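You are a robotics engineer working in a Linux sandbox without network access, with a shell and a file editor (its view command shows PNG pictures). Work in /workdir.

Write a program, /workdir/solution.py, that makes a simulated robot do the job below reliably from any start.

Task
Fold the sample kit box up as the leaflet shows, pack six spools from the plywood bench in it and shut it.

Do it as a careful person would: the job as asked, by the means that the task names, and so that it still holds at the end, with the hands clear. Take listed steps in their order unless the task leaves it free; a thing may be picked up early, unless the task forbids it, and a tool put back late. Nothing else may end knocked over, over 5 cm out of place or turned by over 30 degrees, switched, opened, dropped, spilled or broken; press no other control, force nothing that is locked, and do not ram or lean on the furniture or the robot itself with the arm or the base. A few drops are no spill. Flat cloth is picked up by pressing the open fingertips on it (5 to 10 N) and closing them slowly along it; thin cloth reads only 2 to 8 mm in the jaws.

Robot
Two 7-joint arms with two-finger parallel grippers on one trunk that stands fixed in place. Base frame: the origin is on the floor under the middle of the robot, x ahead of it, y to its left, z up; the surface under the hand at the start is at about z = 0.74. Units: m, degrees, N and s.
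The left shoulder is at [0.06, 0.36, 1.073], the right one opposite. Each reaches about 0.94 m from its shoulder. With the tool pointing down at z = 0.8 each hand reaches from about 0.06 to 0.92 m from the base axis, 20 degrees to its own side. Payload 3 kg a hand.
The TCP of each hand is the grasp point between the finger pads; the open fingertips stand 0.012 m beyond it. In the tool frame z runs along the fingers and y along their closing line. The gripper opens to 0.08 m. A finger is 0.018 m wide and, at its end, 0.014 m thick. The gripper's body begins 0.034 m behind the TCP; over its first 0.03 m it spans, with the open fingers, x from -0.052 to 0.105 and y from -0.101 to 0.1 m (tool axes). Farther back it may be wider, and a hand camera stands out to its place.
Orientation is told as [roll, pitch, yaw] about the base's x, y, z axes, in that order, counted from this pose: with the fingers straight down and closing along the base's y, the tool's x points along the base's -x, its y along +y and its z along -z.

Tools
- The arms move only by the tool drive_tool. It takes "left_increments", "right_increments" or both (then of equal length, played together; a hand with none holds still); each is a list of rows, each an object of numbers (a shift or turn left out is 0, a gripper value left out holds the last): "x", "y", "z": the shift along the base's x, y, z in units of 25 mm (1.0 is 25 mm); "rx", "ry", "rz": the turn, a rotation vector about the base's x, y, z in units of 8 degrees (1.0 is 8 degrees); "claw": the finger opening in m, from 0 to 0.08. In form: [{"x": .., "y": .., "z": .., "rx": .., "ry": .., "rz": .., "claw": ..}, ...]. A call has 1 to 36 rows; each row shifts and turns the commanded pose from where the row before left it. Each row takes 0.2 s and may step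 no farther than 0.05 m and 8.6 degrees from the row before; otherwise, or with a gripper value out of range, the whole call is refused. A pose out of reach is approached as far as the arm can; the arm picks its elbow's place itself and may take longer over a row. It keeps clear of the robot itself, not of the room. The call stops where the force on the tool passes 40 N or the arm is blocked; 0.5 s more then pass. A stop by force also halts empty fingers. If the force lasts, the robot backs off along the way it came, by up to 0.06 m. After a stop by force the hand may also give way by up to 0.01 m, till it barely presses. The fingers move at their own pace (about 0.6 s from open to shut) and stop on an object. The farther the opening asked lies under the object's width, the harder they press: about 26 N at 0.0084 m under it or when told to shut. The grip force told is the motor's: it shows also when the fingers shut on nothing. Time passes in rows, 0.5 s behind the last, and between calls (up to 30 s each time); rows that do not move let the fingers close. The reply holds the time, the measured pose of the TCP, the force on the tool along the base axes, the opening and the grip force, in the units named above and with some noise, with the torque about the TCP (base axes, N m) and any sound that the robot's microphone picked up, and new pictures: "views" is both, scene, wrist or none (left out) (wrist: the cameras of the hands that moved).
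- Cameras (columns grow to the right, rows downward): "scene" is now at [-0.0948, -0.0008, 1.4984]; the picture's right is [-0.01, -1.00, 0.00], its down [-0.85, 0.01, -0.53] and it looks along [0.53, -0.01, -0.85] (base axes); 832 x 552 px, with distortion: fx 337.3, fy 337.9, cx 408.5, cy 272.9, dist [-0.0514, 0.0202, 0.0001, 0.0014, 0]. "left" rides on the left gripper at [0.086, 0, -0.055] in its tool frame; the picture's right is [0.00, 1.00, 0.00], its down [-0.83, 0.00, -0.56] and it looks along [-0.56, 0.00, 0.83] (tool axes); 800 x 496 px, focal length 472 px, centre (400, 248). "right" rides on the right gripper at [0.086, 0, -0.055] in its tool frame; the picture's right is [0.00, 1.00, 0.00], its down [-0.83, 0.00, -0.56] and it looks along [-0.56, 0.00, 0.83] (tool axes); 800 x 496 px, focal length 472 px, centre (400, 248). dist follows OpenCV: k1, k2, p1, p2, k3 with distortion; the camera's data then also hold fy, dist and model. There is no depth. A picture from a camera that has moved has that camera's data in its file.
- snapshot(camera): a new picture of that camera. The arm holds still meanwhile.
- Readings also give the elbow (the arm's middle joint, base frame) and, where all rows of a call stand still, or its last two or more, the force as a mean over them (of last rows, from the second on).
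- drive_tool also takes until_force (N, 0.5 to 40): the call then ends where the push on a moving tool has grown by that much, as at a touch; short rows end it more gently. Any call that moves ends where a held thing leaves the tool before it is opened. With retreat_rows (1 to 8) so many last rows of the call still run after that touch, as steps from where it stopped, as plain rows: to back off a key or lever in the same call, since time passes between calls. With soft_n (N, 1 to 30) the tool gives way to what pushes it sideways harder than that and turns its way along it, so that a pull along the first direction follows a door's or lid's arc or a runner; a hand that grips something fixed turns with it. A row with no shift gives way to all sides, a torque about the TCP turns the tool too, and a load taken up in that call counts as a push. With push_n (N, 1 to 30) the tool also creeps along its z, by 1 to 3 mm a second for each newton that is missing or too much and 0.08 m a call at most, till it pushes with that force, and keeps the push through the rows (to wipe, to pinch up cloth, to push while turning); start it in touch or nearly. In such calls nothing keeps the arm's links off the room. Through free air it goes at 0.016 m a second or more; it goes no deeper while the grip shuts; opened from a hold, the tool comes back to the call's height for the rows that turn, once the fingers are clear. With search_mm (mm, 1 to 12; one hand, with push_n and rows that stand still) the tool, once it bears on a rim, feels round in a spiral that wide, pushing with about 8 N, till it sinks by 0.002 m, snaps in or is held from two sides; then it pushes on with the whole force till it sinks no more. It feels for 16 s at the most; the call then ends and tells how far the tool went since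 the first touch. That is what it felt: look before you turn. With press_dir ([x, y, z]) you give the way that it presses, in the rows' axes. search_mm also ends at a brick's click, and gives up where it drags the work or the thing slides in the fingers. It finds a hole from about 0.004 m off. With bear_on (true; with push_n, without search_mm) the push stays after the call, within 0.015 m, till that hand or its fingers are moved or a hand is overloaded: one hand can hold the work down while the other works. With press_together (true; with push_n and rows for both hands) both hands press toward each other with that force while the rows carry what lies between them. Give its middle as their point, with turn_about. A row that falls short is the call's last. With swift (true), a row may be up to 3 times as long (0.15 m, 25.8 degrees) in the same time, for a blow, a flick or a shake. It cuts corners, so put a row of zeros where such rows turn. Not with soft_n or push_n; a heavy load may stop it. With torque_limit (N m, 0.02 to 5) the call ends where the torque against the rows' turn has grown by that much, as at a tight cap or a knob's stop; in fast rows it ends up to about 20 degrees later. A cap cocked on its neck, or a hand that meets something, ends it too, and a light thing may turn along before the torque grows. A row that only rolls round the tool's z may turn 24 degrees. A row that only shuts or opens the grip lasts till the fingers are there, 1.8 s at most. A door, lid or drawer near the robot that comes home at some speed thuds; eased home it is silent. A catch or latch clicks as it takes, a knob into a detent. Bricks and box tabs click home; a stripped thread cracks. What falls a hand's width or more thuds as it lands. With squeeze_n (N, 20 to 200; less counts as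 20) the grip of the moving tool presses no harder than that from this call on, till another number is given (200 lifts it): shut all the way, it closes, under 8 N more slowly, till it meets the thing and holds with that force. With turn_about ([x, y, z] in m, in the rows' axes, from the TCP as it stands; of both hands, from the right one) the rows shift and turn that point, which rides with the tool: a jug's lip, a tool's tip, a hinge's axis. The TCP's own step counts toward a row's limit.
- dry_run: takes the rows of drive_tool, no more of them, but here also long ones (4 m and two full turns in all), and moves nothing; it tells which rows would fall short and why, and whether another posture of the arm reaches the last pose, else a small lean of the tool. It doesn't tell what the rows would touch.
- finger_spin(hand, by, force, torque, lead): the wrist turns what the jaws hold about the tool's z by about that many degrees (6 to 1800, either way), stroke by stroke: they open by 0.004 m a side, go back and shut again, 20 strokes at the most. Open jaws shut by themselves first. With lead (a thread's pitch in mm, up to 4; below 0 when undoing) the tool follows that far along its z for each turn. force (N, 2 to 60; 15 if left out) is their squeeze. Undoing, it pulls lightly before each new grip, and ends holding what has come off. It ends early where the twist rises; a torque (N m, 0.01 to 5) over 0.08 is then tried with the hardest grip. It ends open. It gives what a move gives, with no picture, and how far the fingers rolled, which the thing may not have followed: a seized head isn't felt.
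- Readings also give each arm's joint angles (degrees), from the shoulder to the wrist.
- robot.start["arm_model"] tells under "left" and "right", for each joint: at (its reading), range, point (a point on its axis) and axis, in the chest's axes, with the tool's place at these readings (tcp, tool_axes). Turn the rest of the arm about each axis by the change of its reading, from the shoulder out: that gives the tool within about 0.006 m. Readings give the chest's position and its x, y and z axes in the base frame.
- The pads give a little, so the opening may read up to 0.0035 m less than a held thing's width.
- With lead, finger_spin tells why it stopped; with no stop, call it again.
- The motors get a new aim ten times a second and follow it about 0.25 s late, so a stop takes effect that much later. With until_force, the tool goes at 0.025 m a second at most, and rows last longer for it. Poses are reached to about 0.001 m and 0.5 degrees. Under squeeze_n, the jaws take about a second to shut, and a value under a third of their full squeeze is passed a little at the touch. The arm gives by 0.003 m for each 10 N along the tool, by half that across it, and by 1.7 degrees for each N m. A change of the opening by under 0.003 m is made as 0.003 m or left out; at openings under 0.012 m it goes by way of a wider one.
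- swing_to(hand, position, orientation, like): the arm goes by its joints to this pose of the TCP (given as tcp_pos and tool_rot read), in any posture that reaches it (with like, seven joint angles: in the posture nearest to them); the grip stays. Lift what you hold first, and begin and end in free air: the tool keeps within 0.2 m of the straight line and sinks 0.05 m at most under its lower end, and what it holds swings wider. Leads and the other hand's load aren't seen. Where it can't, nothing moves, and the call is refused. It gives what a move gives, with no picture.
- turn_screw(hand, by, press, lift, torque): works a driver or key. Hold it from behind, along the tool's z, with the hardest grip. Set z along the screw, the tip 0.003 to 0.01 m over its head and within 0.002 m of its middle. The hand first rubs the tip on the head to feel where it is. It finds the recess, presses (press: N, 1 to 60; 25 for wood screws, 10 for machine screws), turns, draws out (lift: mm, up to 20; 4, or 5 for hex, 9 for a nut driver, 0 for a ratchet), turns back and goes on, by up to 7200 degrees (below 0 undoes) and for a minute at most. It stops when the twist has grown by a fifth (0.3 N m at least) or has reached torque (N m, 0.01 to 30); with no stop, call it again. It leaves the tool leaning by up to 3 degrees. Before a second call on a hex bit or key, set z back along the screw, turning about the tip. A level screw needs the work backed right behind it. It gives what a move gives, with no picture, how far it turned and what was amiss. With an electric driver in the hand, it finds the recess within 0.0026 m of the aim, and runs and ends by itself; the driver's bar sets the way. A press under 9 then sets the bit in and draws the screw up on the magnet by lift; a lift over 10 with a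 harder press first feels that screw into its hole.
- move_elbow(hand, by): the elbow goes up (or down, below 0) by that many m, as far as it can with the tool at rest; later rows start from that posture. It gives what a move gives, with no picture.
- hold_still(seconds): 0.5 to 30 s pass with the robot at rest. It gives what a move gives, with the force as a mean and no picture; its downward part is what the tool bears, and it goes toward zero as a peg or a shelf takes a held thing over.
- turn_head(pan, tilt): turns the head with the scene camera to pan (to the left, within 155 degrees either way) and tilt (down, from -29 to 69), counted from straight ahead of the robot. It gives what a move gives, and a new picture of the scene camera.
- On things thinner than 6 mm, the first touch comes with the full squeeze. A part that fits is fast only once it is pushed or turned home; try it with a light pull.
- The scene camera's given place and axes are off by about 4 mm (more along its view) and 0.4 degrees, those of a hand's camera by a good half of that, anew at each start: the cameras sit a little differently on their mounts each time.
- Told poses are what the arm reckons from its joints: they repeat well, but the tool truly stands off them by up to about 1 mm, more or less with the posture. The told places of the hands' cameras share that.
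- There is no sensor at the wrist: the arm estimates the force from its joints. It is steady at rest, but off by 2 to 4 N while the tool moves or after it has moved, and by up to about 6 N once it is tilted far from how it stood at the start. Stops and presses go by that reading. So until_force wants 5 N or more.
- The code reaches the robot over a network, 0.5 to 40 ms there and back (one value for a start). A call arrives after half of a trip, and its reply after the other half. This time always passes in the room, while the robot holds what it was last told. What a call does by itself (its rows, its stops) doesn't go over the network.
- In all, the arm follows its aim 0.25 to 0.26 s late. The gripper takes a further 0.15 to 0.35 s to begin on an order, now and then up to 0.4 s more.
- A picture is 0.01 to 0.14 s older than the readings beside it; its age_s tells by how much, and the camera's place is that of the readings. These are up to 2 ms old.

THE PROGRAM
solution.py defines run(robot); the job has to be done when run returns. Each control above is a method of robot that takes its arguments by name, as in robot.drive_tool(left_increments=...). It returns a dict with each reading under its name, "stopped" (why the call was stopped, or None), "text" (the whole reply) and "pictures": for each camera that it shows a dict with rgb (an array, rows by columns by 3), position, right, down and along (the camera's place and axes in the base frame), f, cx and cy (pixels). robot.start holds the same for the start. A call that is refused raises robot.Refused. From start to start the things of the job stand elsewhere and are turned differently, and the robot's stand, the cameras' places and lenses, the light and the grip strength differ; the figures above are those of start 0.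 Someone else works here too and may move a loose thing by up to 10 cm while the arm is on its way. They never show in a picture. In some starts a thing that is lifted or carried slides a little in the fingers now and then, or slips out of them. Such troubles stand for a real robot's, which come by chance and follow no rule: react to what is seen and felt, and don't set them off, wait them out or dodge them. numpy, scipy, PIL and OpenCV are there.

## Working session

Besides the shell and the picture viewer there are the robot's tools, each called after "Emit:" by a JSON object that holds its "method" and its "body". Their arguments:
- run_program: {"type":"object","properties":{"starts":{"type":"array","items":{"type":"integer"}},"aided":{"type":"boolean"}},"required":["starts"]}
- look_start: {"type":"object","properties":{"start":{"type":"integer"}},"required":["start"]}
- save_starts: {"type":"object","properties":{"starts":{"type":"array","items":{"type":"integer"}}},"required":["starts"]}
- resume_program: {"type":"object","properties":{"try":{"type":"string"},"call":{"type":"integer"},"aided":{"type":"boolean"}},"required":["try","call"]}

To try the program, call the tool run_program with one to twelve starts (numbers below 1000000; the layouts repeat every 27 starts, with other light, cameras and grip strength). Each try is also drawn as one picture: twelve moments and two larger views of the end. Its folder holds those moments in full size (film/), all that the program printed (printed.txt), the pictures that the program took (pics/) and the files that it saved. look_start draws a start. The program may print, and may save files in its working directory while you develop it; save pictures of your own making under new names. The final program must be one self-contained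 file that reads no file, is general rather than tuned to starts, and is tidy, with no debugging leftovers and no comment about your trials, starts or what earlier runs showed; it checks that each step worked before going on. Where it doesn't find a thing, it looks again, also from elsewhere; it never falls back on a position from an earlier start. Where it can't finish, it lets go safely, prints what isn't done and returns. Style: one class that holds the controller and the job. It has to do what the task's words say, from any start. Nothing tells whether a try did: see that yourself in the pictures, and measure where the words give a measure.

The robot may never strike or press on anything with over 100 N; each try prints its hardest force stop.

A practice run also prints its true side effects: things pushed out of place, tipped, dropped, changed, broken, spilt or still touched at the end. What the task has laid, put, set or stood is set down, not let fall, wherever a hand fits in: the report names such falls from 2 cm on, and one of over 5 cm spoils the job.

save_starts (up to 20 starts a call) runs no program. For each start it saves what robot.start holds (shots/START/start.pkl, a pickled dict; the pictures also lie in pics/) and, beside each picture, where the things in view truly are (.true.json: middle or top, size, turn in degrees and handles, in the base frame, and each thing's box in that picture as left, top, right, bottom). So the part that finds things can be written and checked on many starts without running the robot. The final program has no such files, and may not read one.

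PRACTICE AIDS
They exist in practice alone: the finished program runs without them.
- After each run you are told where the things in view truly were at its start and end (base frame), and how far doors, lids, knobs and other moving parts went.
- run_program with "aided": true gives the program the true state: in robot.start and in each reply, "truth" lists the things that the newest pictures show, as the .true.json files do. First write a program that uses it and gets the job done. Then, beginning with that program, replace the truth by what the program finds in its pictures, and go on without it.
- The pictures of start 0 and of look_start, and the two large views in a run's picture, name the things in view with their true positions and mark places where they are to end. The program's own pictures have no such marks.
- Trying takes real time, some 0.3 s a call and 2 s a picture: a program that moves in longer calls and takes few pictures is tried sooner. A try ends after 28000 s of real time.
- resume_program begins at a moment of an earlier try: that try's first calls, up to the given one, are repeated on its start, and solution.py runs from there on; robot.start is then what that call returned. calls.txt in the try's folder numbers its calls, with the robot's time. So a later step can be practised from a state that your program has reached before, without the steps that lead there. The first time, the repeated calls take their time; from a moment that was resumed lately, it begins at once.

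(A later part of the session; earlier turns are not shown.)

```bash
cd /workdir; cat src/1_geo.py src/3_arm.py
```

```text
"""Folds the sample kit box as its leaflet shows, packs six spools in it and shuts it.

Lengths are in mm and angles in degrees. Moves are given in the box frame: its origin lies on
the bench under the middle of the box's floor, u runs toward the lid, v to the left and z up.
The box's place and the angle of every crease are measured by fitting a hinged model of the
blank to the camera pictures. Folded card springs back, so each crease is bent past its goal.
"""
from collections import namedtuple
from itertools import product

import cv2
import numpy as np
from scipy.spatial.transform import Rotation

X, Y, Z = np.eye(3)
HANDS = ("left", "right")
OTHER = {"left": "right", "right": "left"}
SIGN = {"left": 1, "right": -1}
DOWN = np.diag([-1.0, 1.0, -1.0])   # tool axes with the fingers down, closing along y
TIP = 12.0                          # fingertips beyond the TCP
FINGER = 14.0                       # thickness of a fingertip
HALF = 1.35                         # half the card's thickness
SPOOL_RADIUS, SPOOL_HEIGHT = 22.0, 24.0

# A hand's aim: the point between its fingertips, its axes, its opening, its travel per row.
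Pose = namedtuple("Pose", "tip axes claw step", defaults=(None, None))


class Stopped(Exception):
    """A move or a check within a step went wrong; the step may be tried again."""


class Failed(Exception):
    """The job cannot be finished."""


# ---------------------------------------------------------------- geometry

def sin(angle):
    return np.sin(np.radians(angle))


def cos(angle):
    return np.cos(np.radians(angle))


def unit(angle):
    return np.array([cos(angle), sin(angle)])


def norm(vectors):
    return np.linalg.norm(vectors, axis=-1)


def turn(axis, angle):
    """Rotation matrices about unit axes; both arguments may be stacks."""
    skew = np.cross(np.eye(3), np.asarray(axis)[..., None, :])
    angle = np.asarray(angle, float)[..., None, None]
    return np.eye(3) + sin(angle) * skew + (1 - cos(angle)) * (skew @ skew)


def turn_between(start, end):
    """The rotation vector that takes one set of axes to another."""
    return Rotation.from_matrix(end @ start.T).as_rotvec(degrees=True)


def turned(vector):
    return Rotation.from_rotvec(vector, degrees=True).as_matrix()


# ---------------------------------------------------------------- the blank

def blank_panels():
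    """Each panel's parent, a point and the axis of its crease, and its outline when flat."""
    def strip(u0, v0, u1, v1):
        return [(u0, -v0), (u0, v0), (u1, v1), (u1, -v1)]

    panels = {
        "floor": (None, (0, 0), Z, strip(-71.5, 94, 71.5, 94)),
        "front wall": ("floor", (-71.5, 0), Y, strip(-71.5, 94.2, -114.7, 94.2)),
        "wall top": ("front wall", (-114.7, 0), Y, strip(-114.7, 91, -121.2, 91)),
        "inner wall": ("wall top", (-121.2, 0), Y, strip(-121.2, 91, -162.7, 88.5)),
        "back wall": ("floor", (71.5, 0), -Y, strip(71.5, 94.2, 114.7, 94.2)),
        "lid": ("back wall", (114.7, 0), -Y, strip(114.7, 89.6, 247.7, 89.6)),
        "flap": ("lid", (247.7, 0), -Y, strip(247.7, 85.2, 282.7, 73.6)),
    }
    for hand, s in SIGN.items():
        side = [(-68.3, 94), (68.3, 94), (68.3, 137.4), (-68.3, 137.4)]
        wing = [(120.2, 89.6), (120.7, 96.6), (126.7, 104.6), (138.7, 114.6), (157.7, 125),
                (228.3, 125), (241.7, 89.6)]
        panels[f"{hand} side"] = ("floor", (0, s * 94), s * X, np.multiply(side, (1, s)))
        panels[f"{hand} wing"] = ("lid", (0, s * 89.6), s * X, np.multiply(wing, (1, s)))
        for end, e, far in (("front", -1, 124.7), ("back", 1, 118.3)):
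            ear = [(68.3, 97.5), (far, 97.5), (far, 125), (far - 20, 135.5), (68.3, 135.5)]
            panels[f"{hand} {end} ear"] = (f"{hand} side", (e * 68.3, 0), -e * Y,
                                           np.multiply(ear, (e, s)))
    return panels


PANELS = blank_panels()
NAMES = list(PANELS)
PARENTS = [NAMES.index(panel[0]) if panel[0] else -1 for panel in PANELS.values()]
HINGES = np.array([(*panel[1], 0.0) for panel in PANELS.values()])
AXES = np.array([panel[2] for panel in PANELS.values()])
# A box state is x, y, z and then one angle a panel; the floor's angle is the box's heading.
SLOT = {name: 3 + i for i, name in enumerate(NAMES)}


def blank_tables(corners=7, spacing=4.0):
    """Arrays that describe the panels as convex slabs, and points along their edges."""
    outlines, planes, printed, samples = [], [], [], []
    carried = np.eye(len(NAMES), dtype=bool)
    for i, panel in enumerate(PANELS.values()):
        if i:
            carried[i] |= carried[PARENTS[i]]
        outline = np.c_[np.array(panel[3], float), np.zeros(len(panel[3]))]
        creases = [j for j in range(1, len(NAMES)) if i in (j, PARENTS[j])]
        bounds, teal = [(*Z, HALF), (*-Z, HALF)], [True, True]
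        for a, b in zip(outline, np.roll(outline, -1, 0)):
            along = (b - a) / norm(b - a)
            out = np.cross(along, Z)
            out *= np.sign(out @ (a - outline.mean(0)))
            bounds.append((*out, out @ a))
            teal.append(any(norm(np.cross([a, b] - HINGES[j], AXES[j])).max() < 0.1
                            for j in creases))
            count = max(1, int(norm(b - a) / spacing))
            samples += [(*(a + (b - a) * (k + 0.5) / count + face * Z), *along, i)
                        for k in range(count) for face in (HALF, -HALF)]
        spare = corners - len(outline)
        outlines.append(np.r_[outline, outline[[-1] * spare]])
        planes.append(bounds + bounds[-1:] * spare)
        printed.append(teal + teal[-1:] * spare)
    samples = np.array(samples)
    samples = samples[(samples[:, 0] > -162) | (abs(abs(samples[:, 1]) - 52) > 21)]  # the tabs
    return (np.array(outlines), np.array(planes), np.array(printed), carried,
            samples[:, :3], samples[:, 3:6], samples[:, 6].astype(int))


OUTLINES, PLANES, PRINTED, CARRIED_BY, EDGE_POINTS, EDGE_WAYS, EDGE_PANELS = blank_tables()


def panel_frames(state):
    """For each panel, the rotation and shift from the flat blank to the base frame."""
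    turns = turn(AXES, state[3:])
    shifts = HINGES - np.einsum("nij,nj->ni", turns, HINGES)
    shifts[0] = state[:3] + HALF * Z
    for i in range(1, len(NAMES)):
        shifts[i] = shifts[PARENTS[i]] + turns[PARENTS[i]] @ shifts[i]
        turns[i] = turns[PARENTS[i]] @ turns[i]
    return turns, shifts


def edge_points(state, shrink=1.0):
    """Points along the panels' edges in the base frame, or drawn in toward the panels' middles."""
    turns, shifts = panel_frames(state)
    points = shrink * EDGE_POINTS + (1 - shrink) * OUTLINES.mean(1)[EDGE_PANELS]
    return np.einsum("nij,nj->ni", turns[EDGE_PANELS], points) + shifts[EDGE_PANELS]


# ---------------------------------------------------------------- the arms

def make_arm(start, hand):
    """The arm's joints, in the base frame, at the readings that its model is told for."""
    model, chest = start["arm_model"][hand], np.array(start["chest axes"])
    origin = np.array(start["chest position"])
    axes = np.array(model["axis"]) @ chest
    limits = np.array(model["range"])
    limits[3, 0] = 30  # the elbow is straight a little below this
    return {"at": np.array(model["at"]), "limits": limits, "sign": SIGN[hand],
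            "points": 1000 * (origin + np.array(model["point"]) @ chest),
            "axes": axes / norm(axes)[:, None],
            "tcp": 1000 * (origin + np.array(model["tcp"]) @ chest),
            "tool": (np.array(model["tool_axes"]) @ chest).T}


def forward(arm, joints):
    """The TCP, the tool's axes, and the joints' points and axes for a stack of postures."""
    turns = turn(arm["axes"], joints - arm["at"])
    shifts = arm["points"][..., None] - turns @ arm["points"][..., None]
    for i in range(1, 7):
        shifts[:, i] = shifts[:, i - 1] + turns[:, i - 1] @ shifts[:, i]
        turns[:, i] = turns[:, i - 1] @ turns[:, i]
    return (turns[:, 6] @ arm["tcp"] + shifts[:, 6, :, 0], turns[:, 6] @ arm["tool"],
            (turns @ arm["points"][..., None] + shifts)[..., 0],
            (turns @ arm["axes"][..., None])[..., 0])


def follow(arm, joints, tcp, axes, rounds=2):
    """The postures after reaching a pose by the least joint motion, as the arm itself does."""
    for _ in range(rounds):
        now, tool, points, ways = forward(arm, joints)
        jacobian = np.concatenate([np.cross(ways, now[:, None] - points) / 1000, ways], 2)
        error = np.c_[(tcp - now) / 1000, 0.5 * np.cross(tool, axes, axisa=-2, axisb=-2).sum(1)]
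        square = jacobian.transpose(0, 2, 1) @ jacobian + 1e-4 * np.eye(6)
        change = np.degrees(jacobian @ np.linalg.solve(square, error[..., None]))[..., 0]
        joints = joints + change / np.maximum(1, norm(change) / 40)[:, None]
    return joints


def postures_for(arm, tcp, axes, count=160):
    """A spread of postures that reach this pose."""
    scatter = np.random.default_rng(0).uniform(-1, 1, (count, 7))
    seeds = (0, 0, 0, 130, 0, 60, -45) + scatter * (130, 70, 130, 30, 90, 40, 160)
    joints = follow(arm, seeds, tcp, axes, 20)
    middle, half = arm["limits"].mean(1), np.ptp(arm["limits"], axis=1) / 2
    joints = (joints - middle + 180) % 360 - 180 + middle
    now, tool = forward(arm, joints)[:2]
    good = (norm(now - tcp) < 1) & (abs(tool - axes).max((1, 2)) < 0.01)
    return joints[good & (abs(joints - middle) < half).all(1)]


# The links as capsules: mount, two shoulder parts, upper arm, elbow, two forearm parts, three
# wrist parts, the hand and its camera.
RADII = np.array([65, 60, 60, 60, 60, 58, 36, 50, 48, 46, 32, 20])


def capsules(arm, joints):
    """The two ends of each link's capsule, for a stack of postures."""
    tcp, tool, points, ways = forward(arm, joints)
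    shoulder, elbow, wrist = points[:, 1], points[:, 3], points[:, 4]
    x, y, z = tool.transpose(2, 0, 1)

    def along(axis, way):
        return axis * np.sign((axis * way).sum(1))[:, None]

    upper, fore = along(ways[:, 2], elbow - shoulder), along(ways[:, 4], wrist - elbow)
    bulge = -arm["sign"] * ways[:, 5]
    flange = tcp - z * ((tcp - wrist) * z).sum(1)[:, None]
    return np.array([
        (shoulder - 300 * Z, shoulder - 150 * Z), (shoulder - 150 * Z, shoulder),
        (shoulder - 65 * ways[:, 1], shoulder + 65 * ways[:, 1]),
        (shoulder + 50 * upper, shoulder + 250 * upper),
        (elbow - 60 * ways[:, 3], elbow + 60 * ways[:, 3]),
        (wrist - 330 * fore, wrist - 210 * fore),
        (wrist - 200 * fore + 60 * bulge, wrist + 90 * bulge),
        (wrist + 60 * bulge, wrist + 70 * bulge), (wrist + 20 * bulge, wrist - 20 * bulge),
        (flange - 45 * z, flange + 90 * z), (tcp - 72 * z - 72 * y, tcp - 72 * z + 72 * y),
        (tcp - 62 * z - 35 * x, tcp - 60 * z + 88 * x)]).transpose(2, 0, 1, 3)


def gaps(first, second, first_links, second_links):
    """The distances between the chosen capsules of two stacks, each against each."""
    a, b = first[..., first_links, None, :, :], second[..., None, second_links, :, :]
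    da, db, apart = a[..., 1, :] - a[..., 0, :], b[..., 1, :] - b[..., 0, :], a[..., 0, :] - b[..., 0, :]
    aa, bb, ab, ar, br = (np.einsum("...i,...i", p, q) for p, q in
                          ((da, da), (db, db), (da, db), (da, apart), (db, apart)))
    s = np.clip((ab * br - ar * bb) / (aa * bb - ab * ab + 1e-6), 0, 1)
    t = np.clip((ab * s + br) / bb, 0, 1)
    s = np.clip((ab * t - ar) / aa, 0, 1)
    distances = norm(apart + da * s[..., None] - db * t[..., None])
    return distances - RADII[first_links, None] - RADII[second_links]


def hand_room(pose, points):
    """How far the hand in this pose stays from the points; its body is given 6 mm more."""
    local = (points - pose.tip) @ pose.axes
    local = np.c_[local[:, 0], abs(local[:, 1]), -local[:, 2]]
    jaw = pose.claw / 2
    parts = np.array([
        [(-9, jaw, 0), (9, jaw + 14, 17)], [(-10, jaw, 17), (10, jaw + 17, 23)],
        [(-10, jaw, 23), (10, jaw + 21, 29)], [(-11, jaw, 29), (11, jaw + 26, 46)],
        [(-37, 0, 42), (37, 107, 300)], [(-58, 0, 49), (111, 26, 100)]])
    outside = np.maximum(parts[:, None, 0] - local, local - parts[:, None, 1])
    return (norm(np.maximum(outside, 0)) + np.minimum(outside.max(2), 0)).min()


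# ---------------------------------------------------------------- ways to hold a hand

def upright(heading, lean=0, axis=X):
    """Fingers down, turned about z, then leant about an axis of the box frame."""
    return turn(axis, lean) @ turn(Z, heading) @ DOWN


def pitched(heading, lean):
    """Fingers down, leant about their closing line so that the camera rises, then turned about z."""
    return turn(Z, heading) @ upright(0, lean, Y)


def across(hand, lean=10):
    """Fingers down and closing along u, the camera on the hand's own side, leaning outward."""
    return upright(-90 * SIGN[hand], -lean * SIGN[hand])


def fork(hand, tilt=85, heading=0):
    """Fingers pointing inward from the hand's own side and closing along u, the camera on top."""
    return turn(Z, heading * SIGN[hand]) @ upright(90 * SIGN[hand], -tilt * SIGN[hand])


def front_point(wall, top, inner, along, off=HALF):
    """u and z of a point on the outer face of the inner wall, for the three creases' angles."""
    point = np.array([-71.5, HALF])
    for length, angle in ((43.2, wall), (6.5, wall + top), (along, wall + top + inner)):
        point = point + length * unit(180 - angle)
    return point + off * unit(270 - angle)


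def lid_point(wall, lid, along, off=0):
    """u and z of a point along the lid and off its inner side, for the two creases' angles."""
    return (np.array([71.5, HALF]) + 43.2 * unit(wall) + along * unit(wall + lid)
            + off * unit(wall + lid + 90))


def behind_lid(hand, wall, out=110):
    """The shut fork, behind the root of the lid's wing, with the back wall at this angle."""
    u, z = lid_point(wall, np.interp(wall, (30, 90), (5, 8)), np.interp(wall, (40, 90), (66, 52)),
                     -HALF)
    axes = fork(hand, np.interp(wall, (40, 70), (72, 85)), np.interp(wall, (40, 80), (22, 0)))
    return Pose((u + FINGER, SIGN[hand] * out, z - np.interp(wall, (70, 90), (9, 0))), axes, 0)


def shifted(pose, u=0, v=0, z=0, **changes):
    return pose._replace(tip=np.add(pose.tip, (u, v, z)), **changes)


def pressing(pose, depth):
    """The way down to a pose at which the fingers touch, and on by a depth that sets the force."""
    return [shifted(pose, z=62), shifted(pose, z=7, step=20), shifted(pose, step=1.5),
            shifted(pose, z=-depth, step=2)]
```

```bash
cd /workdir; cat src/4_ctl.py
```

```text
# ---------------------------------------------------------------- the job

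CAMERAS = ("scene", "left", "right")
MOUNT_SPREAD = {"scene": np.array([4, 4, 6, 0.45, 0.45, 0.45]),
                **{hand: np.repeat([2.5, 0.25], 3) for hand in HANDS}}
FRONT = ("front wall", "wall top", "inner wall")
GRIP_DEPTH = 10.0   # how far below its top the fingertips take a spool
PLACES = [(u, v) for u in (27, -23) for v in (52, -52, 0)]   # for the spools, in the box frame


class BoxPacker:
    """Holds the robot, what is known of the box and the spools, and the steps of the job."""

    def __init__(self, robot):
        self.robot = robot
        self.reading = robot.start
        self.arms = {hand: make_arm(robot.start, hand) for hand in HANDS}
        self.aims = {hand: self.measured(hand) for hand in HANDS}
        self.mounts = {name: np.zeros(6) for name in CAMERAS}
        self.box = np.r_[450.0, 0.0, 740.0, np.zeros(len(NAMES))]
        self.views = []
        self.spools = []         # base-frame places of the tops of the spools seen last
        self.parks = {}          # where each hand's TCP waits between steps
        self.leaflet = np.inf    # x of the leaflet's foot
        self.script = None       # the rows of a step, while it is only being rehearsed
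        self.carrying = False

    # ------------------------------------------------------------ frames and readings

    def measured(self, hand):
        angles = self.reading[f"{hand}_tool_rot"]
        return (1000 * np.array(self.reading[f"{hand}_tcp_pos"]),
                Rotation.from_euler("xyz", angles, degrees=True).as_matrix() @ DOWN)

    def joints(self, hand):
        return np.array([self.reading[f"{hand}_joint angles"]], float)

    def opening(self, hand):
        return 1000 * self.reading[f"{hand}_opening"]

    def force(self, hand):
        return np.array(self.reading[f"{hand}_wrist_force"]) @ turn(Z, self.box[3])

    def angle(self, crease):
        return self.box[SLOT[crease]]

    def in_box(self, points):
        return (points - self.box[:3]) @ turn(Z, self.box[3])

    def in_base(self, pose):
        heading = turn(Z, self.box[3])
        axes = heading @ pose.axes
        return self.box[:3] + heading @ pose.tip - TIP * axes[:, 2], axes

    def here(self, hand):
        """The hand's pose in the box frame."""
        tcp, axes = self.measured(hand) if self.script is None else self.aims[hand]
        return Pose(self.in_box(tcp + TIP * axes[:, 2]),
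                    turn(Z, -self.box[3]) @ self.aims[hand][1])

    def require(self, condition, trouble):
        if self.script is None and not condition:
            raise Stopped(trouble)

    # ------------------------------------------------------------ moving

    def go(self, paths, step=30, hold=0, **options):
        """Takes each hand through its poses, all hands in time with each other."""
        goals = []
        for i in range(max(map(len, paths.values()))):
            poses = {hand: path[min(i, len(path) - 1)] for hand, path in paths.items()}
            goals.append(({hand: (*self.in_base(pose), pose.claw) for hand, pose in poses.items()},
                          min(pose.step or step for pose in poses.values())))
        self.travel(goals + goals[-1:] * hold, **options)

    def rows_to(self, goals):
        """Cuts the way through goals in the base frame, each with its step, into rows of aims."""
        rows, aims = [], dict(self.aims)
        for goal, step in goals:
            ways = {hand: (tcp - aims[hand][0], turn_between(aims[hand][1], axes))
                    for hand, (tcp, axes, _) in goal.items()}
            count = int(max(np.ceil(max(norm(shift) / step, norm(spin) / 8, 1) - 1e-6)
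                            for shift, spin in ways.values()))
            rows += [{hand: (aims[hand][0] + shift * k / count,
                             turned(spin * k / count) @ aims[hand][1], goal[hand][2])
                      for hand, (shift, spin) in ways.items()} for k in range(1, count + 1)]
            aims.update({hand: aim[:2] for hand, aim in goal.items()})
        return rows

    def travel(self, goals, **options):
        """Drives through the goals, or only records them while a step is being rehearsed."""
        if self.script is None:
            self.drive(self.rows_to(goals), **options)
            return
        for hand, (_, axes, _) in goals[0][0].items():
            if self.aims[hand] is None:
                self.aims[hand] = self.parks[hand], axes
                self.script.insert(0, {hand: (*self.aims[hand], None)})
        self.script += self.rows_to([(goal, 30) for goal, _ in goals])
        self.aims.update({hand: aim[:2] for hand, aim in goals[-1][0].items()})

    def drive(self, rows, on_bench=False, **options):
        """Plays rows of aims.

        It goes on after a stop that is no mishap: card sliding out from between the fingers, or
        a jolt while the fingertips are meant to touch the bench.
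        """
        resumed = 0
        while rows:
            batch, rows = rows[:36], rows[36:]
            increments = {f"{hand}_increments": [] for hand in batch[0]}
            for row in batch:
                for hand, (tcp, axes, claw) in row.items():
                    change = np.r_[(tcp - self.aims[hand][0]) / 25,
                                   turn_between(self.aims[hand][1], axes) / 8]
                    increment = dict(zip(("x", "y", "z", "rx", "ry", "rz"), change.tolist()))
                    if claw is not None:
                        increment["claw"] = float(np.clip(claw, 0, 80)) / 1000
                    increments[f"{hand}_increments"].append(increment)
                    self.aims[hand] = tcp, axes
            self.reading = self.robot.drive_tool(**increments, **options)
            why = self.reading["stopped"]
            if not why:
                if any(norm(self.measured(hand)[0] - self.aims[hand][0]) > 20 for hand in HANDS):
                    self.aims = {hand: self.measured(hand) for hand in HANDS}
                    raise Stopped("a pose was out of reach")
                continue
            goal = {hand: (*aim, None) for hand, aim in self.aims.items()}
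            self.aims = {hand: self.measured(hand) for hand in HANDS}
            slid_out = "left the tool" in why
            if "until_force" in options and not slid_out:
                return
            if not (slid_out or on_bench) or self.carrying or resumed == 3 or "row " not in why:
                raise Stopped(why)
            resumed += 1
            done = int(why.split("row ")[1].split()[0])
            goal.update(batch[done - 1])
            if max(norm(goal[hand][0] - self.aims[hand][0]) for hand in HANDS) > 25:
                raise Stopped(why)
            rows = self.rows_to([(goal, 0.8 if on_bench else 2)]) + batch[done:] + rows

    def wait(self, seconds):
        if self.script is None:
            self.reading = self.robot.hold_still(seconds=seconds)

    def lifted(self, hand, height):
        """The way straight up from where the hand is."""
        pose = self.here(hand)
        return [shifted(pose, z=2), shifted(pose, z=height - pose.tip[2])]

    def park(self, hands=HANDS):
        away = [hand for hand in hands if norm(self.aims[hand][0] - self.parks[hand]) > 1]
        if away:
            goal = {hand: (self.parks[hand], self.aims[hand][1], None) for hand in away}
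            self.travel([(goal, 45)])

    def back_off(self):
        """Lets go of whatever is held, draws the fingers back and parks the hands."""
        self.carrying = False
        for _ in range(3):
            away = [hand for hand in HANDS if norm(self.aims[hand][0] - self.parks[hand]) > 20]
            try:
                for hand in sorted(away, key=lambda hand: -self.aims[hand][0][2]):
                    eased = shifted(self.here(hand), z=2)
                    opened = eased._replace(claw=self.opening(hand) + 10)
                    drawn = shifted(opened, *(-50 * eased.axes[:, 2]), step=8)
                    self.go({hand: [eased] * 3 + [opened] * 4 + [drawn]})
                self.park()
                return
            except Stopped as trouble:
                print(f"While backing off: {trouble}")

    # ------------------------------------------------------------ choosing postures

    def margins(self, hand, joints):
        """For each posture, in mm, the least room to joint limits, own arm, bench and leaflet."""
        arm = self.arms[hand]
        links = capsules(arm, joints)
        limit = np.minimum(joints - arm["limits"][:, 0], arm["limits"][:, 1] - joints).min(1)
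        own = gaps(links, links, slice(6, None), slice(0, 3)).min((1, 2))
        bench = (links[:, 4:10, :, 2].min(2) - RADII[4:10]).min(1) - self.box[2] - SPOOL_HEIGHT
        ahead = links[:, 4:, :, [0, 2]] - (self.leaflet, self.box[2])
        slope = unit(70)
        leaflet = norm(ahead - np.clip(ahead @ slope, 0, 282)[..., None] * slope)
        leaflet = np.where((ahead @ unit(-20) > 0) & (ahead @ slope < 282), -leaflet, leaflet)
        leaflet = (leaflet.min(2) - RADII[4:]).min(1)
        side = 750 - abs(links[:, 4, :, 1]).max(1) - RADII[4]
        return np.array([3 * (limit - 1), own - 38, bench + 10, leaflet + 5, side]), links

    def rehearse(self, step, arguments):
        """The aims that a step would take each of its hands through, from their parks and back."""
        aims, self.aims, self.script = self.aims, dict.fromkeys(HANDS), []
        try:
            step(*arguments)
            hands = [hand for hand in HANDS if self.aims[hand] is not None]
            self.park(hands)
            rows, now = [], {}
            for row in self.script:
                now = {**now, **row}
                if len(now) == len(hands) and (not rows or any(
                        norm(now[hand][0] - rows[-1][hand][0]) > 10
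                        or abs(now[hand][1] - rows[-1][hand][1]).max() > 0.06 for hand in hands)):
                    rows.append(now)
            return {hand: [row[hand][:2] for row in rows] for hand in hands}
        finally:
            self.aims, self.script = aims, None

    def swing_merit(self, hand, start, end):
        """How much room a swing by the joints leaves, for stacks of postures at the park."""
        merits = []
        for share in (0.15, 0.35, 0.5, 0.65, 0.85):
            between = start + share * (end - start)
            stray = forward(self.arms[hand], between)[0] - self.parks[hand]
            merits += [self.margins(hand, between)[0].min(0) + 15, 150 - norm(stray), 55 + stray[:, 2]]
        return np.min(merits, 0)

    def swings_to(self, hand, postures):
        """The merits of swinging to postures at once and in two halves, and the halfway postures."""
        arm, now = self.arms[hand], self.joints(hand)
        halfway = (now + postures) / 2
        halfway = follow(arm, halfway, self.parks[hand], forward(arm, halfway)[1], 6)
        return (self.swing_merit(hand, now, postures),
                np.minimum(self.swing_merit(hand, now, halfway),
                           self.swing_merit(hand, halfway, postures)), halfway)

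    def options_for(self, hand, path, keep=18):
        """The best postures to start a path in: the postures, their merits and their links."""
        arm, now = self.arms[hand], self.joints(hand)
        starts = np.r_[follow(arm, now, *path[0], 20), postures_for(arm, *path[0])]
        merit = np.minimum(np.maximum(*self.swings_to(hand, starts)[:2]), 25)
        joints, track = starts, []
        for tcp, axes in path:
            joints = follow(arm, joints, tcp, axes)
            margins, links = self.margins(hand, joints)
            merit = np.min([merit, *margins, 30 - 10 * norm(forward(arm, joints)[0] - tcp)], 0)
            track.append(links)
        chosen = []
        for i in np.argsort(-merit + 0.02 * abs(starts - now).max(1)):
            if (len(chosen) < keep and merit[i] > min(merit.max() - 10, 0)
                    and all(abs(starts[i] - starts[j]).max() > 14 for j in chosen)):
                chosen.append(i)
        return starts[chosen], merit[chosen], np.array(track, np.float32)[:, chosen]

    def plan(self, paths):
        """The merit of the best pair of starting postures for these paths, and those postures."""
        found = {hand: self.options_for(hand, paths[hand]) if hand in paths else
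                 (self.joints(hand), np.array([25.0]),
                  capsules(self.arms[hand], self.joints(hand))[None]) for hand in HANDS}
        (lefts, left_merit, left), (rights, right_merit, right) = found["left"], found["right"]
        between = gaps(left[:, :, None], right[:, None], slice(5, None), slice(5, None))
        between[..., -2:, -2:] = np.inf  # the steps themselves keep the two hands apart
        merit = np.minimum(np.minimum(left_merit[:, None], right_merit),
                           between.min((0, 3, 4)) - 25)
        effort = (abs(lefts - self.joints("left")).max(1)[:, None]
                  + abs(rights - self.joints("right")).max(1))
        i, j = np.unravel_index((merit - 0.02 * effort).argmax(), merit.shape)
        return merit[i, j], {"left": lefts[i], "right": rights[j]}

    def perform(self, step, variants):
        """Does a step in the first of its variants that leaves the arms room, or else the best."""
        best = None
        for arguments in variants:
            paths = self.rehearse(step, arguments)
            merit, postures = self.plan(paths)
            if best is None or merit > best[0] + 2:
                best = merit, postures, paths, arguments
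            if merit > 12:
                break
        self.require(best, "there is no room for the hand")
        _, postures, paths, arguments = best
        for hand, path in paths.items():
            if abs(postures[hand] - self.joints(hand)).max() > 2:
                at_once, in_halves, halfway = self.swings_to(hand, postures[hand][None])
                if at_once[0] < min(20, in_halves[0]):
                    self.swing(hand, self.parks[hand], forward(self.arms[hand], halfway)[1][0],
                               halfway[0])
                self.swing(hand, *path[0], postures[hand])
        step(*arguments)
        self.park()

    def swing(self, hand, tcp, axes, posture):
        angles = Rotation.from_matrix(axes @ DOWN).as_euler("xyz", degrees=True)
        self.reading = self.robot.swing_to(hand=hand, position=(tcp / 1000).tolist(),
                                           orientation=angles.tolist(), like=posture.tolist())
        self.aims[hand] = self.measured(hand) if self.reading["stopped"] else (tcp, axes)
        self.require(not self.reading["stopped"], self.reading["stopped"])

    # ------------------------------------------------------------ looking

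    def photograph(self, cameras=CAMERAS):
        """New views, with the pixels marked that the robot itself may cover."""
        balls, radii = [], []
        for hand in HANDS:
            links = capsules(self.arms[hand], self.joints(hand))[0]
            for share in np.linspace(0, 1, 6):
                balls += list(links[:, 0] + share * (links[:, 1] - links[:, 0]))
                radii += list(RADII + 3)
            tcp, axes = self.measured(hand)
            for aside, back, radius in ((7, -6, 12), (8, 3, 13), (14, 14, 15), (16, 28, 17)):
                balls += [tcp + axes @ (0, s * (self.opening(hand) / 2 + aside), -back)
                          for s in (1, -1)]
                radii += [radius] * 2
        views = []
        for name in cameras:
            views.append(make_view(name, self.robot.snapshot(camera=name)["pictures"][name]))
            mount(views[-1], self.mounts[name])
            hide(views[-1], np.array(balls), radii)
        return views

    def fit_box(self, views, guesses, creases=(), calibrate=False):
        """Fits the box and the named creases to the views; tells whether they bear a fit out.

        Each guess is tried as it is and then after a scan of the creases, until one fits well.
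        """
        free = [SLOT[name] for name in creases]
        spread = np.r_[20, 20, 1.0 if calibrate else 0.02, 10,
                       np.full(len(NAMES) - 1, 0.05 if calibrate else 1.5)]
        spread[free] = 12
        slack = {name: MOUNT_SPREAD[name] * (1 if calibrate else 0.05) for name in CAMERAS}
        fits, panels = [], [NAMES.index(name) for name in creases]
        for scanned, guess in product([(), creases] if creases else [()], guesses):
            fits.append(refine(views, search(views, guess, scanned)[1], spread, self.mounts, slack))
            expected, matched = fits[-1][2:]
            if (matched.sum() > 0.8 * expected.sum()
                    and (matched[panels] > 0.7 * expected[panels] + 8).all()):
                break
        fitted, mounts, expected, matched = max(fits, key=lambda fit: (2 * fit[3] - fit[2]).sum())
        if matched.sum() < max(60, 0.55 * expected.sum()):
            return False
        self.box[[0, 1, 3] + free] = fitted[[0, 1, 3] + free]
        if calibrate:
            self.box[2], self.mounts = fitted[2], mounts
        return True

    def look(self, hoped=None):
        """Measures the box's place, and the angles of the creases that hoped gives a guess for."""
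        if self.script is not None:
            return
        guesses = [self.box.copy()]
        if hoped:
            guesses.insert(0, self.box.copy())
            guesses[0][[SLOT[name] for name in hoped]] = list(hoped.values())
        self.views = self.photograph()
        self.require(self.fit_box(self.views, guesses, list(hoped or ())),
                     "the pictures do not show the box as it should be")

    def look_before_touching(self, hoped=None):
        before = self.box.copy()
        self.look(hoped)
        self.require(norm(self.box[:2] - before[:2]) < 20 and abs(self.box[3] - before[3]) < 6,
                     "the box has been moved")
```

```bash
cd /workdir; cat src/5_job.py
```

```text
    # ------------------------------------------------------------ finding the things

    def set_parks(self):
        self.parks = {hand: np.array([max(self.box[0], 470), self.box[1] + 250 * SIGN[hand],
                                      self.box[2] + 250]) for hand in HANDS}

    def find_blank(self):
        """Finds the flat blank, and from several views of it how the cameras sit on the robot."""
        for attempt in range(3):
            views = self.photograph()
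            guesses = [np.r_[x, y, 740, heading, np.zeros(len(NAMES) - 1)]
                       for x in (400, 550) for y in (-100, 100) for heading in (-15, 15)]
            if self.fit_box(views, [max((search(views[:1], guess, ()) for guess in guesses),
                                        key=lambda x: x[0])[1]], calibrate=True):
                break
            self.parks = {hand: self.aims[hand][0] + (0, 60 * SIGN[hand], 20) for hand in HANDS}
            self.park()
        else:
            raise Failed("the flat box was not found")
        self.leaflet = edge_points(self.box)[:, 0].max() + 5
        self.set_parks()
        self.park()
        near = self.parks["left"][0] - self.box[0]
        views = []
        for u, v, z, heading in ((near, 170, 200, 0), (near, 190, 190, 60), (near, 170, 180, 120)):
            self.go({hand: [Pose(turn(Z, -self.box[3]) @ (u, s * v, z),
                                 upright(-s * heading - self.box[3]))]
                     for hand, s in SIGN.items()}, step=45)
            views += self.photograph(HANDS)
        self.park()
        self.views = self.photograph()
        self.mounts = {name: np.zeros(6) for name in CAMERAS}
        self.require(self.fit_box(views + self.views, [self.box], calibrate=True),
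                     "the box was not seen well")

    def find_spools(self):
        """Lists the spools that the newest views show on the bench and in the box."""
        found = []
        for view in self.views:
            for score, top in spools_in(view, self.box[:3] + (20, 0, SPOOL_HEIGHT), (300, 480), 2):
                if self.is_packed(top):
                    sight = view["position"] - top
                    top = top + sight * 2 * HALF / sight[2]
                found.append((score + 0.2 * (view["name"] != "scene"), top))
        self.spools = []
        for _, top in sorted(found, key=lambda x: -x[0]):
            if all(norm(top - other) > 38 for other in self.spools):
                self.spools.append(top)

    def is_packed(self, top):
        u, v, _ = self.in_box(top)
        return -70 < u < 72 and abs(v) < 94

    # ------------------------------------------------------------ the tray

    def take_edge(self, hand, edge, inward, axes, holder, push):
        """Sets the shut fingers on the bench and slides them against a flat panel's cut edge.

        The other hand goes down its path meanwhile. Gives where the edge is and the height at
        which the fingertips just touch the bench.
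        """
        outside = Pose(np.array([*edge, 0.0]) - (FINGER + 2.5) * inward, axes, 0)
        self.go({hand: [shifted(outside, z=62), shifted(outside, z=9, step=20),
                        shifted(outside, z=3.5, step=1.5), shifted(outside, z=-2, step=0.6)],
                 OTHER[hand]: holder}, on_bench=True)
        if self.script is not None:
            return np.array([*edge, 0.0])
        level = self.here(hand).tip[2] - 0.3
        self.require(abs(level) < 3, "the fingers did not reach the bench")
        outside = shifted(outside, z=level)
        self.go({hand: [outside]})
        idle, advance = self.force(hand) @ inward, 4.0
        while advance < 13:
            self.go({hand: [shifted(outside, *(advance * inward))]}, step=0.6, on_bench=True)
            felt = idle - self.force(hand) @ inward
            if felt > push:
                reached = (self.here(hand).tip - outside.tip) @ inward
                return outside.tip + (reached + FINGER) * inward - 0.7 * Z
            advance += min((push + 2.5 - felt) / 3.3, 2)
        raise Stopped("the card's edge was not felt")

    def fold_side(self, hand, u, attempt):
        """Pries a side up by its edge, gets a finger behind it and bends it well over."""
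        s, name, holder = SIGN[hand], f"{hand} side", OTHER[hand]
        hinge, level = 94.0, 0.0
        hold = pressing(Pose((u, -s * 50, 3), across(holder, 12), 50), 8)

        def at(angle, radius, off=HALF, lower=0, lean=0):
            axes = upright(0, -s * lean)
            corner = (u, s * (hinge + radius * cos(angle) + off * sin(angle)),
                      level + HALF + radius * sin(angle) - off * cos(angle) - lower)
            return Pose(corner + s * FINGER * axes[:, 1], axes, 0)

        def over(angle):
            return at(angle, 33, lean=np.interp(angle, (80, 120), (0, 18)))

        self.go({hand: [Pose((u, s * 158, 75), upright(0), 0)], holder: hold[:1]}, step=45)
        self.look_before_touching()
        if self.angle(name) < 10:
            _, edge, level = self.take_edge(hand, (u, s * 137.4), -s * Y, upright(0), hold,
                                            5.5 + 1.5 * attempt)
            hinge = abs(edge) - 43.4
            self.go({hand: [at(angle, 39.9 - 0.4 * attempt, 0.65) for angle in range(3, 40, 3)]},
                    step=4, hold=4, on_bench=True)
            self.go({hand: [at(24, 45), at(12, 46), at(3, 46)]}, step=10)
            self.look({name: 15})
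            self.require(self.angle(name) > 8, f"the {name} slipped off the finger")
            start, hinge = 12, 94.0
        else:
            start = min(self.angle(name), 80) - 3
            low = at(start - 6, 47, lower=4 * (start > 20))
            self.go({hand: [shifted(low, z=60), shifted(low, z=20), shifted(low, z=10), low],
                     holder: hold})
        path = [at(angle, 42.4, lower=np.interp(angle, (12, 50, 80), (7, 5, 9)))
                for angle in np.arange(start, 81, 6)]
        end = 155 + 4 * attempt * (start > 60)
        self.go({hand: path + [over(angle) for angle in (90, 100, 110, 120, 128, 133, 138, 143, 148,
                                                         152, end)]}, step=7)
        self.wait(10)
        self.go({hand: [over(135), over(120), over(100), Pose((u, s * 135, 40), upright(0)),
                        Pose((u, s * 150, 80), upright(0))]}, step=20)
        self.go({holder: self.lifted(holder, 80)})

    def fold_ears(self, hand, ends, hold_at, lean, attempt):
        """Grips the ears of one side in turn and swings them in about their creases."""
        s, holder = SIGN[hand], OTHER[hand]
        if hold_at == "lid":
            hold = pressing(Pose((170, -s * 80, 3), across(holder, 12), 50), 6)
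        else:
            hold = pressing(Pose((-115, -s * 78, 3), upright(90 * s, -12, Y), 0), 7)

        def at(e, angle, claw, out=0, z=26):
            radius = 40 if e > 0 else 45
            return Pose((e * (68.3 + radius * cos(angle)), s * (94 - radius * sin(angle)), z)
                        + out * np.array([e * sin(angle), s * cos(angle), 0]),
                        pitched(-s * angle, 0) if e > 0 else pitched(s * (angle - 180), -lean), claw)

        for i, end in enumerate(ends):
            e = 1 if end == "back" else -1
            start = max(self.angle(f"{hand} {end} ear"), 0)
            wide = 16 if start < 10 else 0
            if i == 0:
                self.go({hand: [at(e, start, 44, wide, 75)], holder: hold[:1]}, step=45)
                self.look_before_touching()
                self.go({holder: hold})
            self.go({hand: [at(e, start, 44, wide, 70)]
                     + [at(e, start, claw, wide * share) for claw, share in
                        ((44, 1), (30, 0.6), (14, 0.25), (0, 0.12), (0, 0.06), (0, 0))]}, hold=1)
            self.require(0.8 < self.opening(hand) < 6, f"the {hand} {end} ear is not in the grip")
            last = 150 + 5 * attempt * (start > 60)
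            self.go({hand: [at(e, angle, 0) for angle in np.linspace(start, last, 20)]})
            self.wait(4)
            self.go({hand: [at(e, angle, 0) for angle in np.linspace(last, 100, 8)[1:]]
                     + [at(e, 100, 16)] * 3 + [at(e, 100, 16, 0, 70)]})
        self.go({holder: self.lifted(holder, 80)})

    def roll_front(self, hand, heading, attempt):
        """Stands the front wall up, rolls it in over the ears and sets its tabs in their slots."""
        s, holder = SIGN[hand], OTHER[hand]
        hold = pressing(Pose((50, -s * 8, 5), turn(Y, 28) @ upright(s * heading), 30), 8)

        def astride(inner, along, spare):
            u, z = front_point(90, 90, inner, along)
            claw = u + 73.5 + spare
            return Pose((u - claw / 2, s * 50, z), across(hand, 12), claw)

        if self.angle("wall top") + self.angle("inner wall") < 50:
            self.raise_front(hand, hold, attempt)
            self.go({hand: [astride(0, 28, 3), astride(10, 30, 3)]}, step=3)
        else:
            self.raise_rolled_front(hand, hold)
        self.go({hand: [astride(inner, along, 3) for inner, along in
                        ((20, 32), (30, 34), (40, 35), (50, 36), (60, 37), (66, 37))]}, step=3)
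        self.go({hand: [astride(66, 37, 0)._replace(claw=0)]}, hold=3)
        home = astride(90, 36, 0)._replace(claw=0)
        self.go({hand: [home]}, step=2, hold=3)
        self.require(self.opening(hand) < 13, "the inner wall's tabs did not reach their slots")
        # The pinch takes the tabs past their slots; the inner finger lets them creep back.
        home = shifted(home, u=self.here(hand).tip[0] - home.tip[0] - 3)
        free = shifted(home, u=2, claw=24)
        self.go({hand: [home] * 2 + [home._replace(claw=15)] * 4
                 + [shifted(home, u=5, z=-1, claw=15, step=0.4)] + [free] * 3
                 + [shifted(free, z=60)]})
        self.press_front(hand, holder)

    def raise_front(self, hand, hold, attempt):
        """Pries the flat front up by its edge, then pushes it upright and its upper part over."""
        v, holder = SIGN[hand] * 50, OTHER[hand]

        def at(point, claw=0, lean=12):
            return Pose((point[0] - FINGER - claw / 2, v, point[1]), across(hand, lean), claw)

        def under(wall, top, out):
            return front_point(wall, top, top, 41.5 + out) - (0, 11)

        low = at(under(19, 0, 9))
        self.go({hand: [Pose((-182, v, 80), across(hand, 0), 0)], holder: hold[:1]}, step=45)
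        self.look_before_touching()
        if self.angle("front wall") < 12:
            edge, _, level = self.take_edge(hand, (-164.5, v), X, across(hand, 0), hold,
                                            5.5 + 1.5 * attempt)
            path = [front_point(wall, min(0.7 * wall, 12), min(0.6 * wall, 11),
                                np.interp(wall, (0, 25), (38.3, 40)) - 0.4 * attempt, 0.65)
                    + (edge + 163.2, level) for wall in [*np.arange(1, 15, 1.5), *range(16, 57, 3)]]
            self.go({hand: [at(point, lean=0) for point in path]}, step=7, hold=3, on_bench=True)
            self.go({hand: [at(path[-1] + (-8, 0)), at(path[-1] + (-24, -2)), shifted(low, z=30),
                            low]}, step=20)
            self.look({"front wall": 21})
            self.require(self.angle("front wall") > 11, "the front slipped off the finger")
        else:
            self.go({hand: [shifted(low, z=60), shifted(low, z=20), shifted(low, z=10), low],
                     holder: hold})
        self.go({hand: [at(under(wall, top, -1), np.clip(2 * (wall - 40), 0, 40)) for wall, top in
                        ((19, 2), (22, 4), (26, 7), (32, 9), (38, 10), (44, 10), (50, 10), (56, 10),
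                         (62, 10), (68, 11))]
                 + [at(front_point(wall, top, 10, 32), 40) for wall, top in
                    ((74, 12), (80, 13), (86, 14), (90, 17))]
                 + [at(front_point(90, top, 14, along), 40) for top, along in
                    ((24, 32), (32, 33), (40, 34), (50, 35), (60, 36), (68, 37), (76, 38))]}, step=7)

    def raise_rolled_front(self, hand, hold):
        """Pushes a front that has sprung back upright, and gets the other finger on top of it."""
        def at(wall, claw, pitch):
            u, z = np.array([-74, -9]) + 43.2 * unit(180 - wall) + unit(pitch) * claw / 2
            return Pose((u, SIGN[hand] * 50, z), turn(Y, -pitch) @ across(hand, 12), claw)

        wall = min(self.angle("front wall"), 80) - 14
        start = shifted(at(wall, 80, 10), u=-4)
        self.go({hand: [shifted(start, z=70)], OTHER[hand]: hold[:1]}, step=45)
        self.look_before_touching()
        self.go({hand: [shifted(start, z=60), shifted(start, z=20), shifted(start, z=10), start],
                 OTHER[hand]: hold})
        self.go({hand: [at(angle, 80, 10) for angle in np.linspace(wall, 90, 8)]
                 + [at(90, claw, 20) for claw in (80, 80, 72, 64, 56, 48, 42, 42)]
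                 + [at(90, 42, pitch) for pitch in (15, 10, 5)]}, step=5)

    def press_front(self, hand, holder=None):
        """Presses on the top of the rolled front until its tabs are home."""
        pose = Pose((-65, SIGN[hand] * 45, 46), across(hand, 12), 0)
        self.go({hand: [shifted(pose, z=28)] * 3 + [shifted(pose, z=6), shifted(pose, z=-9, step=2)]},
                hold=3)
        self.go({hand: self.lifted(hand, 90)})
        if holder:
            self.go({holder: self.lifted(holder, 90)})

    # ------------------------------------------------------------ the lid

    @staticmethod
    def on_floor(hand):
        return pressing(Pose((-30, SIGN[hand] * 12, 3), upright(0, -9, Y), 70), 7)

    def raise_back(self, hand):
        """Tips the tray to get a hand under the lid, which then bends the back wall up."""
        s, holder = SIGN[hand], OTHER[hand]
        pivot = np.array([-72.85, 0, 0])

        def tipped(angle, claw, z=0):
            tilt = turn(Y, -angle)
            return Pose(pivot + tilt @ ((-68.3, -s * 10, 20 + z) - pivot),
                        tilt @ across(holder, 10), claw)

        waiting = behind_lid(hand, 46, 165)
        self.go({holder: [tipped(0, 30, 60)], hand: [shifted(waiting, z=50)]}, step=45)
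        self.look_before_touching()
        self.go({holder: [tipped(0, 30, 45), tipped(0, 30), tipped(0, 16), tipped(0, 0)],
                 hand: [waiting]}, hold=3)
        self.require(6 < self.opening(holder) < 13, "the front wall is not in the grip")
        self.go({holder: [tipped(angle, 0, 0.5) for angle in np.linspace(0, 23, 7)]})
        self.go({hand: [behind_lid(hand, 46)]})
        shares = np.linspace(0, 1, 9)[1:]
        self.go({holder: [tipped(23 * (1 - share), 0, -3 * share ** 4) for share in shares],
                 hand: [behind_lid(hand, 46 + 4 * share) for share in shares]}, step=10)
        self.go({hand: [behind_lid(hand, wall) for wall in np.linspace(50, 94, 9)]}, step=12)
        self.wait(3)
        self.go({hand: [behind_lid(hand, wall) for wall in np.linspace(90, 36, 6)]
                 + [behind_lid(hand, 36, 165)]}, step=20)
        self.go({holder: [tipped(0, 0)] + [tipped(0, 30)] * 3 + [tipped(0, 30, 70)],
                 hand: [behind_lid(hand, 36, 165)] * 4 + [shifted(behind_lid(hand, 36, 165), z=50)]})

    def fold_wing(self, hand, attempt):
        """Stands the lid up, sweeps its wing round with one finger and pinches it to the lid."""
        s, holder = SIGN[hand], OTHER[hand]
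        hold = self.on_floor(holder)

        def at(inward, ahead, claw):
            return Pose((71.5 - ahead + claw / 2, s * (89.6 - inward), 96.5), fork(hand), claw)

        def on_wing(angle, radius):
            return (-radius * cos(angle) - HALF * sin(angle), radius * sin(angle) - HALF * cos(angle))

        wall = min(self.angle("back wall"), 60) - 5
        self.go({hand: [shifted(behind_lid(hand, wall, 160), z=50)], holder: [shifted(hold[0], z=20)]},
                step=45)
        self.look_before_touching()
        self.go({hand: [behind_lid(hand, wall, 160), behind_lid(hand, wall)], holder: hold})
        self.go({hand: [behind_lid(hand, angle) for angle in np.linspace(wall, 90, 9)]}, step=12)
        path = [at(-29, -8, 0)]
        for angle, radius, give, claw in ((12, 29, 10, 0), (25, 29, 10, 0), (38, 30, 10, 10),
                                          (50, 31, 9, 20), (62, 32, 8, 30), (74, 33, 7, 40),
                                          (85, 34, 6, 40)):
            inward, ahead = on_wing(angle, radius)
            path.append(at(inward, ahead + give - FINGER, claw))
        self.go({hand: path}, step=4)
        path = []
        for angle, radius, give, spare in ((100, 22, 5, 14), (110, 22, 4, 10), (120, 23, 3, 6),
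                                           (130, 23, 2, 2), (138, 23, 1, 0), (145, 23, 0, 0)):
            inward, ahead = on_wing(angle, radius)
            path.append(at(inward + 1, ahead + give, ahead + HALF + spare))
        self.go({hand: path}, step=3)
        self.go({hand: [path[-1]._replace(claw=10.5 - 2 * attempt)]}, hold=3)
        self.wait(4)
        self.go({hand: [at(17, 30, 60), at(17, 35, 80), at(17, 35, 80), at(-60, 35, 80)]})
        self.go({holder: self.lifted(holder, 90)})

    def fold_flap(self, hand, clamp):
        """One hand clamps the upright lid by its flat wing; the other bends the flap forward."""
        s, hold = SIGN[clamp], self.on_floor(hand)
        crease = np.array([79, 177.0])

        def under(wall, claw, out=92):
            u, z = lid_point(wall, 0, 108, -HALF)
            return Pose((u - claw / 2, s * out, z - np.interp(wall, (70, 86), (9, 0))),
                        fork(clamp), claw)

        def on_flap(angle, radius):
            return crease + radius * unit(90 + angle) + HALF * unit(angle)

        def at(point, claw):
            return Pose((point[0], s * 64, point[1]), across(hand, 12), claw)

        def behind(angle, radius, claw):
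            return at(on_flap(angle, radius) + (FINGER + claw / 2, 0), claw)

        def astride(angle):
            claw = crease[0] + HALF + 16 - on_flap(angle, 24)[0]
            return at(on_flap(angle, 24) + (claw / 2, -1), claw)

        wall = min(self.angle("back wall"), 60) - 5
        self.go({clamp: [shifted(under(wall, 80, 165), z=30)], hand: [shifted(hold[0], z=20)]}, step=45)
        self.look_before_touching()
        self.go({clamp: [under(wall, 80, 160), under(wall, 80)], hand: hold})
        gripped = Pose((79, s * 85, 151), fork(clamp), 0)
        self.go({clamp: [under(angle, 80) for angle in np.linspace(wall, 70, 5)]
                 + [under(78, 50, 88), under(85, 20, 85), gripped]}, step=12, hold=4)
        self.require(0.8 < self.opening(clamp) < 6, "the lid is not in the grip")
        above = shifted(behind(0, 28, 0), u=10, z=45)
        self.go({hand: self.lifted(hand, 70) + [
            Pose((-60, -s * 40, 150), upright(0), 0), Pose((-50, -s * 40, 260), upright(45 * s), 0),
            above]}, step=45)
        self.go({hand: [shifted(behind(0, 28, 0), u=10)]})
        self.go({hand: [behind(*values) for values in ((12, 28, 0), (25, 28, 0), (38, 29, 10),
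                                                       (50, 30, 20), (62, 31, 30), (74, 33, 40),
                                                       (85, 34, 40))]}, step=4)
        bent = astride(100)
        self.go({hand: [astride(90), bent]}, step=3)
        self.wait(4)
        self.go({hand: [shifted(bent, u=-10, z=14, claw=55), shifted(bent, u=-20, z=26, claw=80),
                        shifted(bent, u=-20, z=30), shifted(bent, u=-20, z=60)]})
        self.go({clamp: [gripped._replace(claw=80)] * 2 + [shifted(gripped, u=40, z=-5, claw=80),
                         Pose((165, s * 98, 100), fork(clamp)), Pose((165, s * 165, 100), fork(clamp)),
                         Pose((150, s * 175, 150), fork(clamp))]})
```

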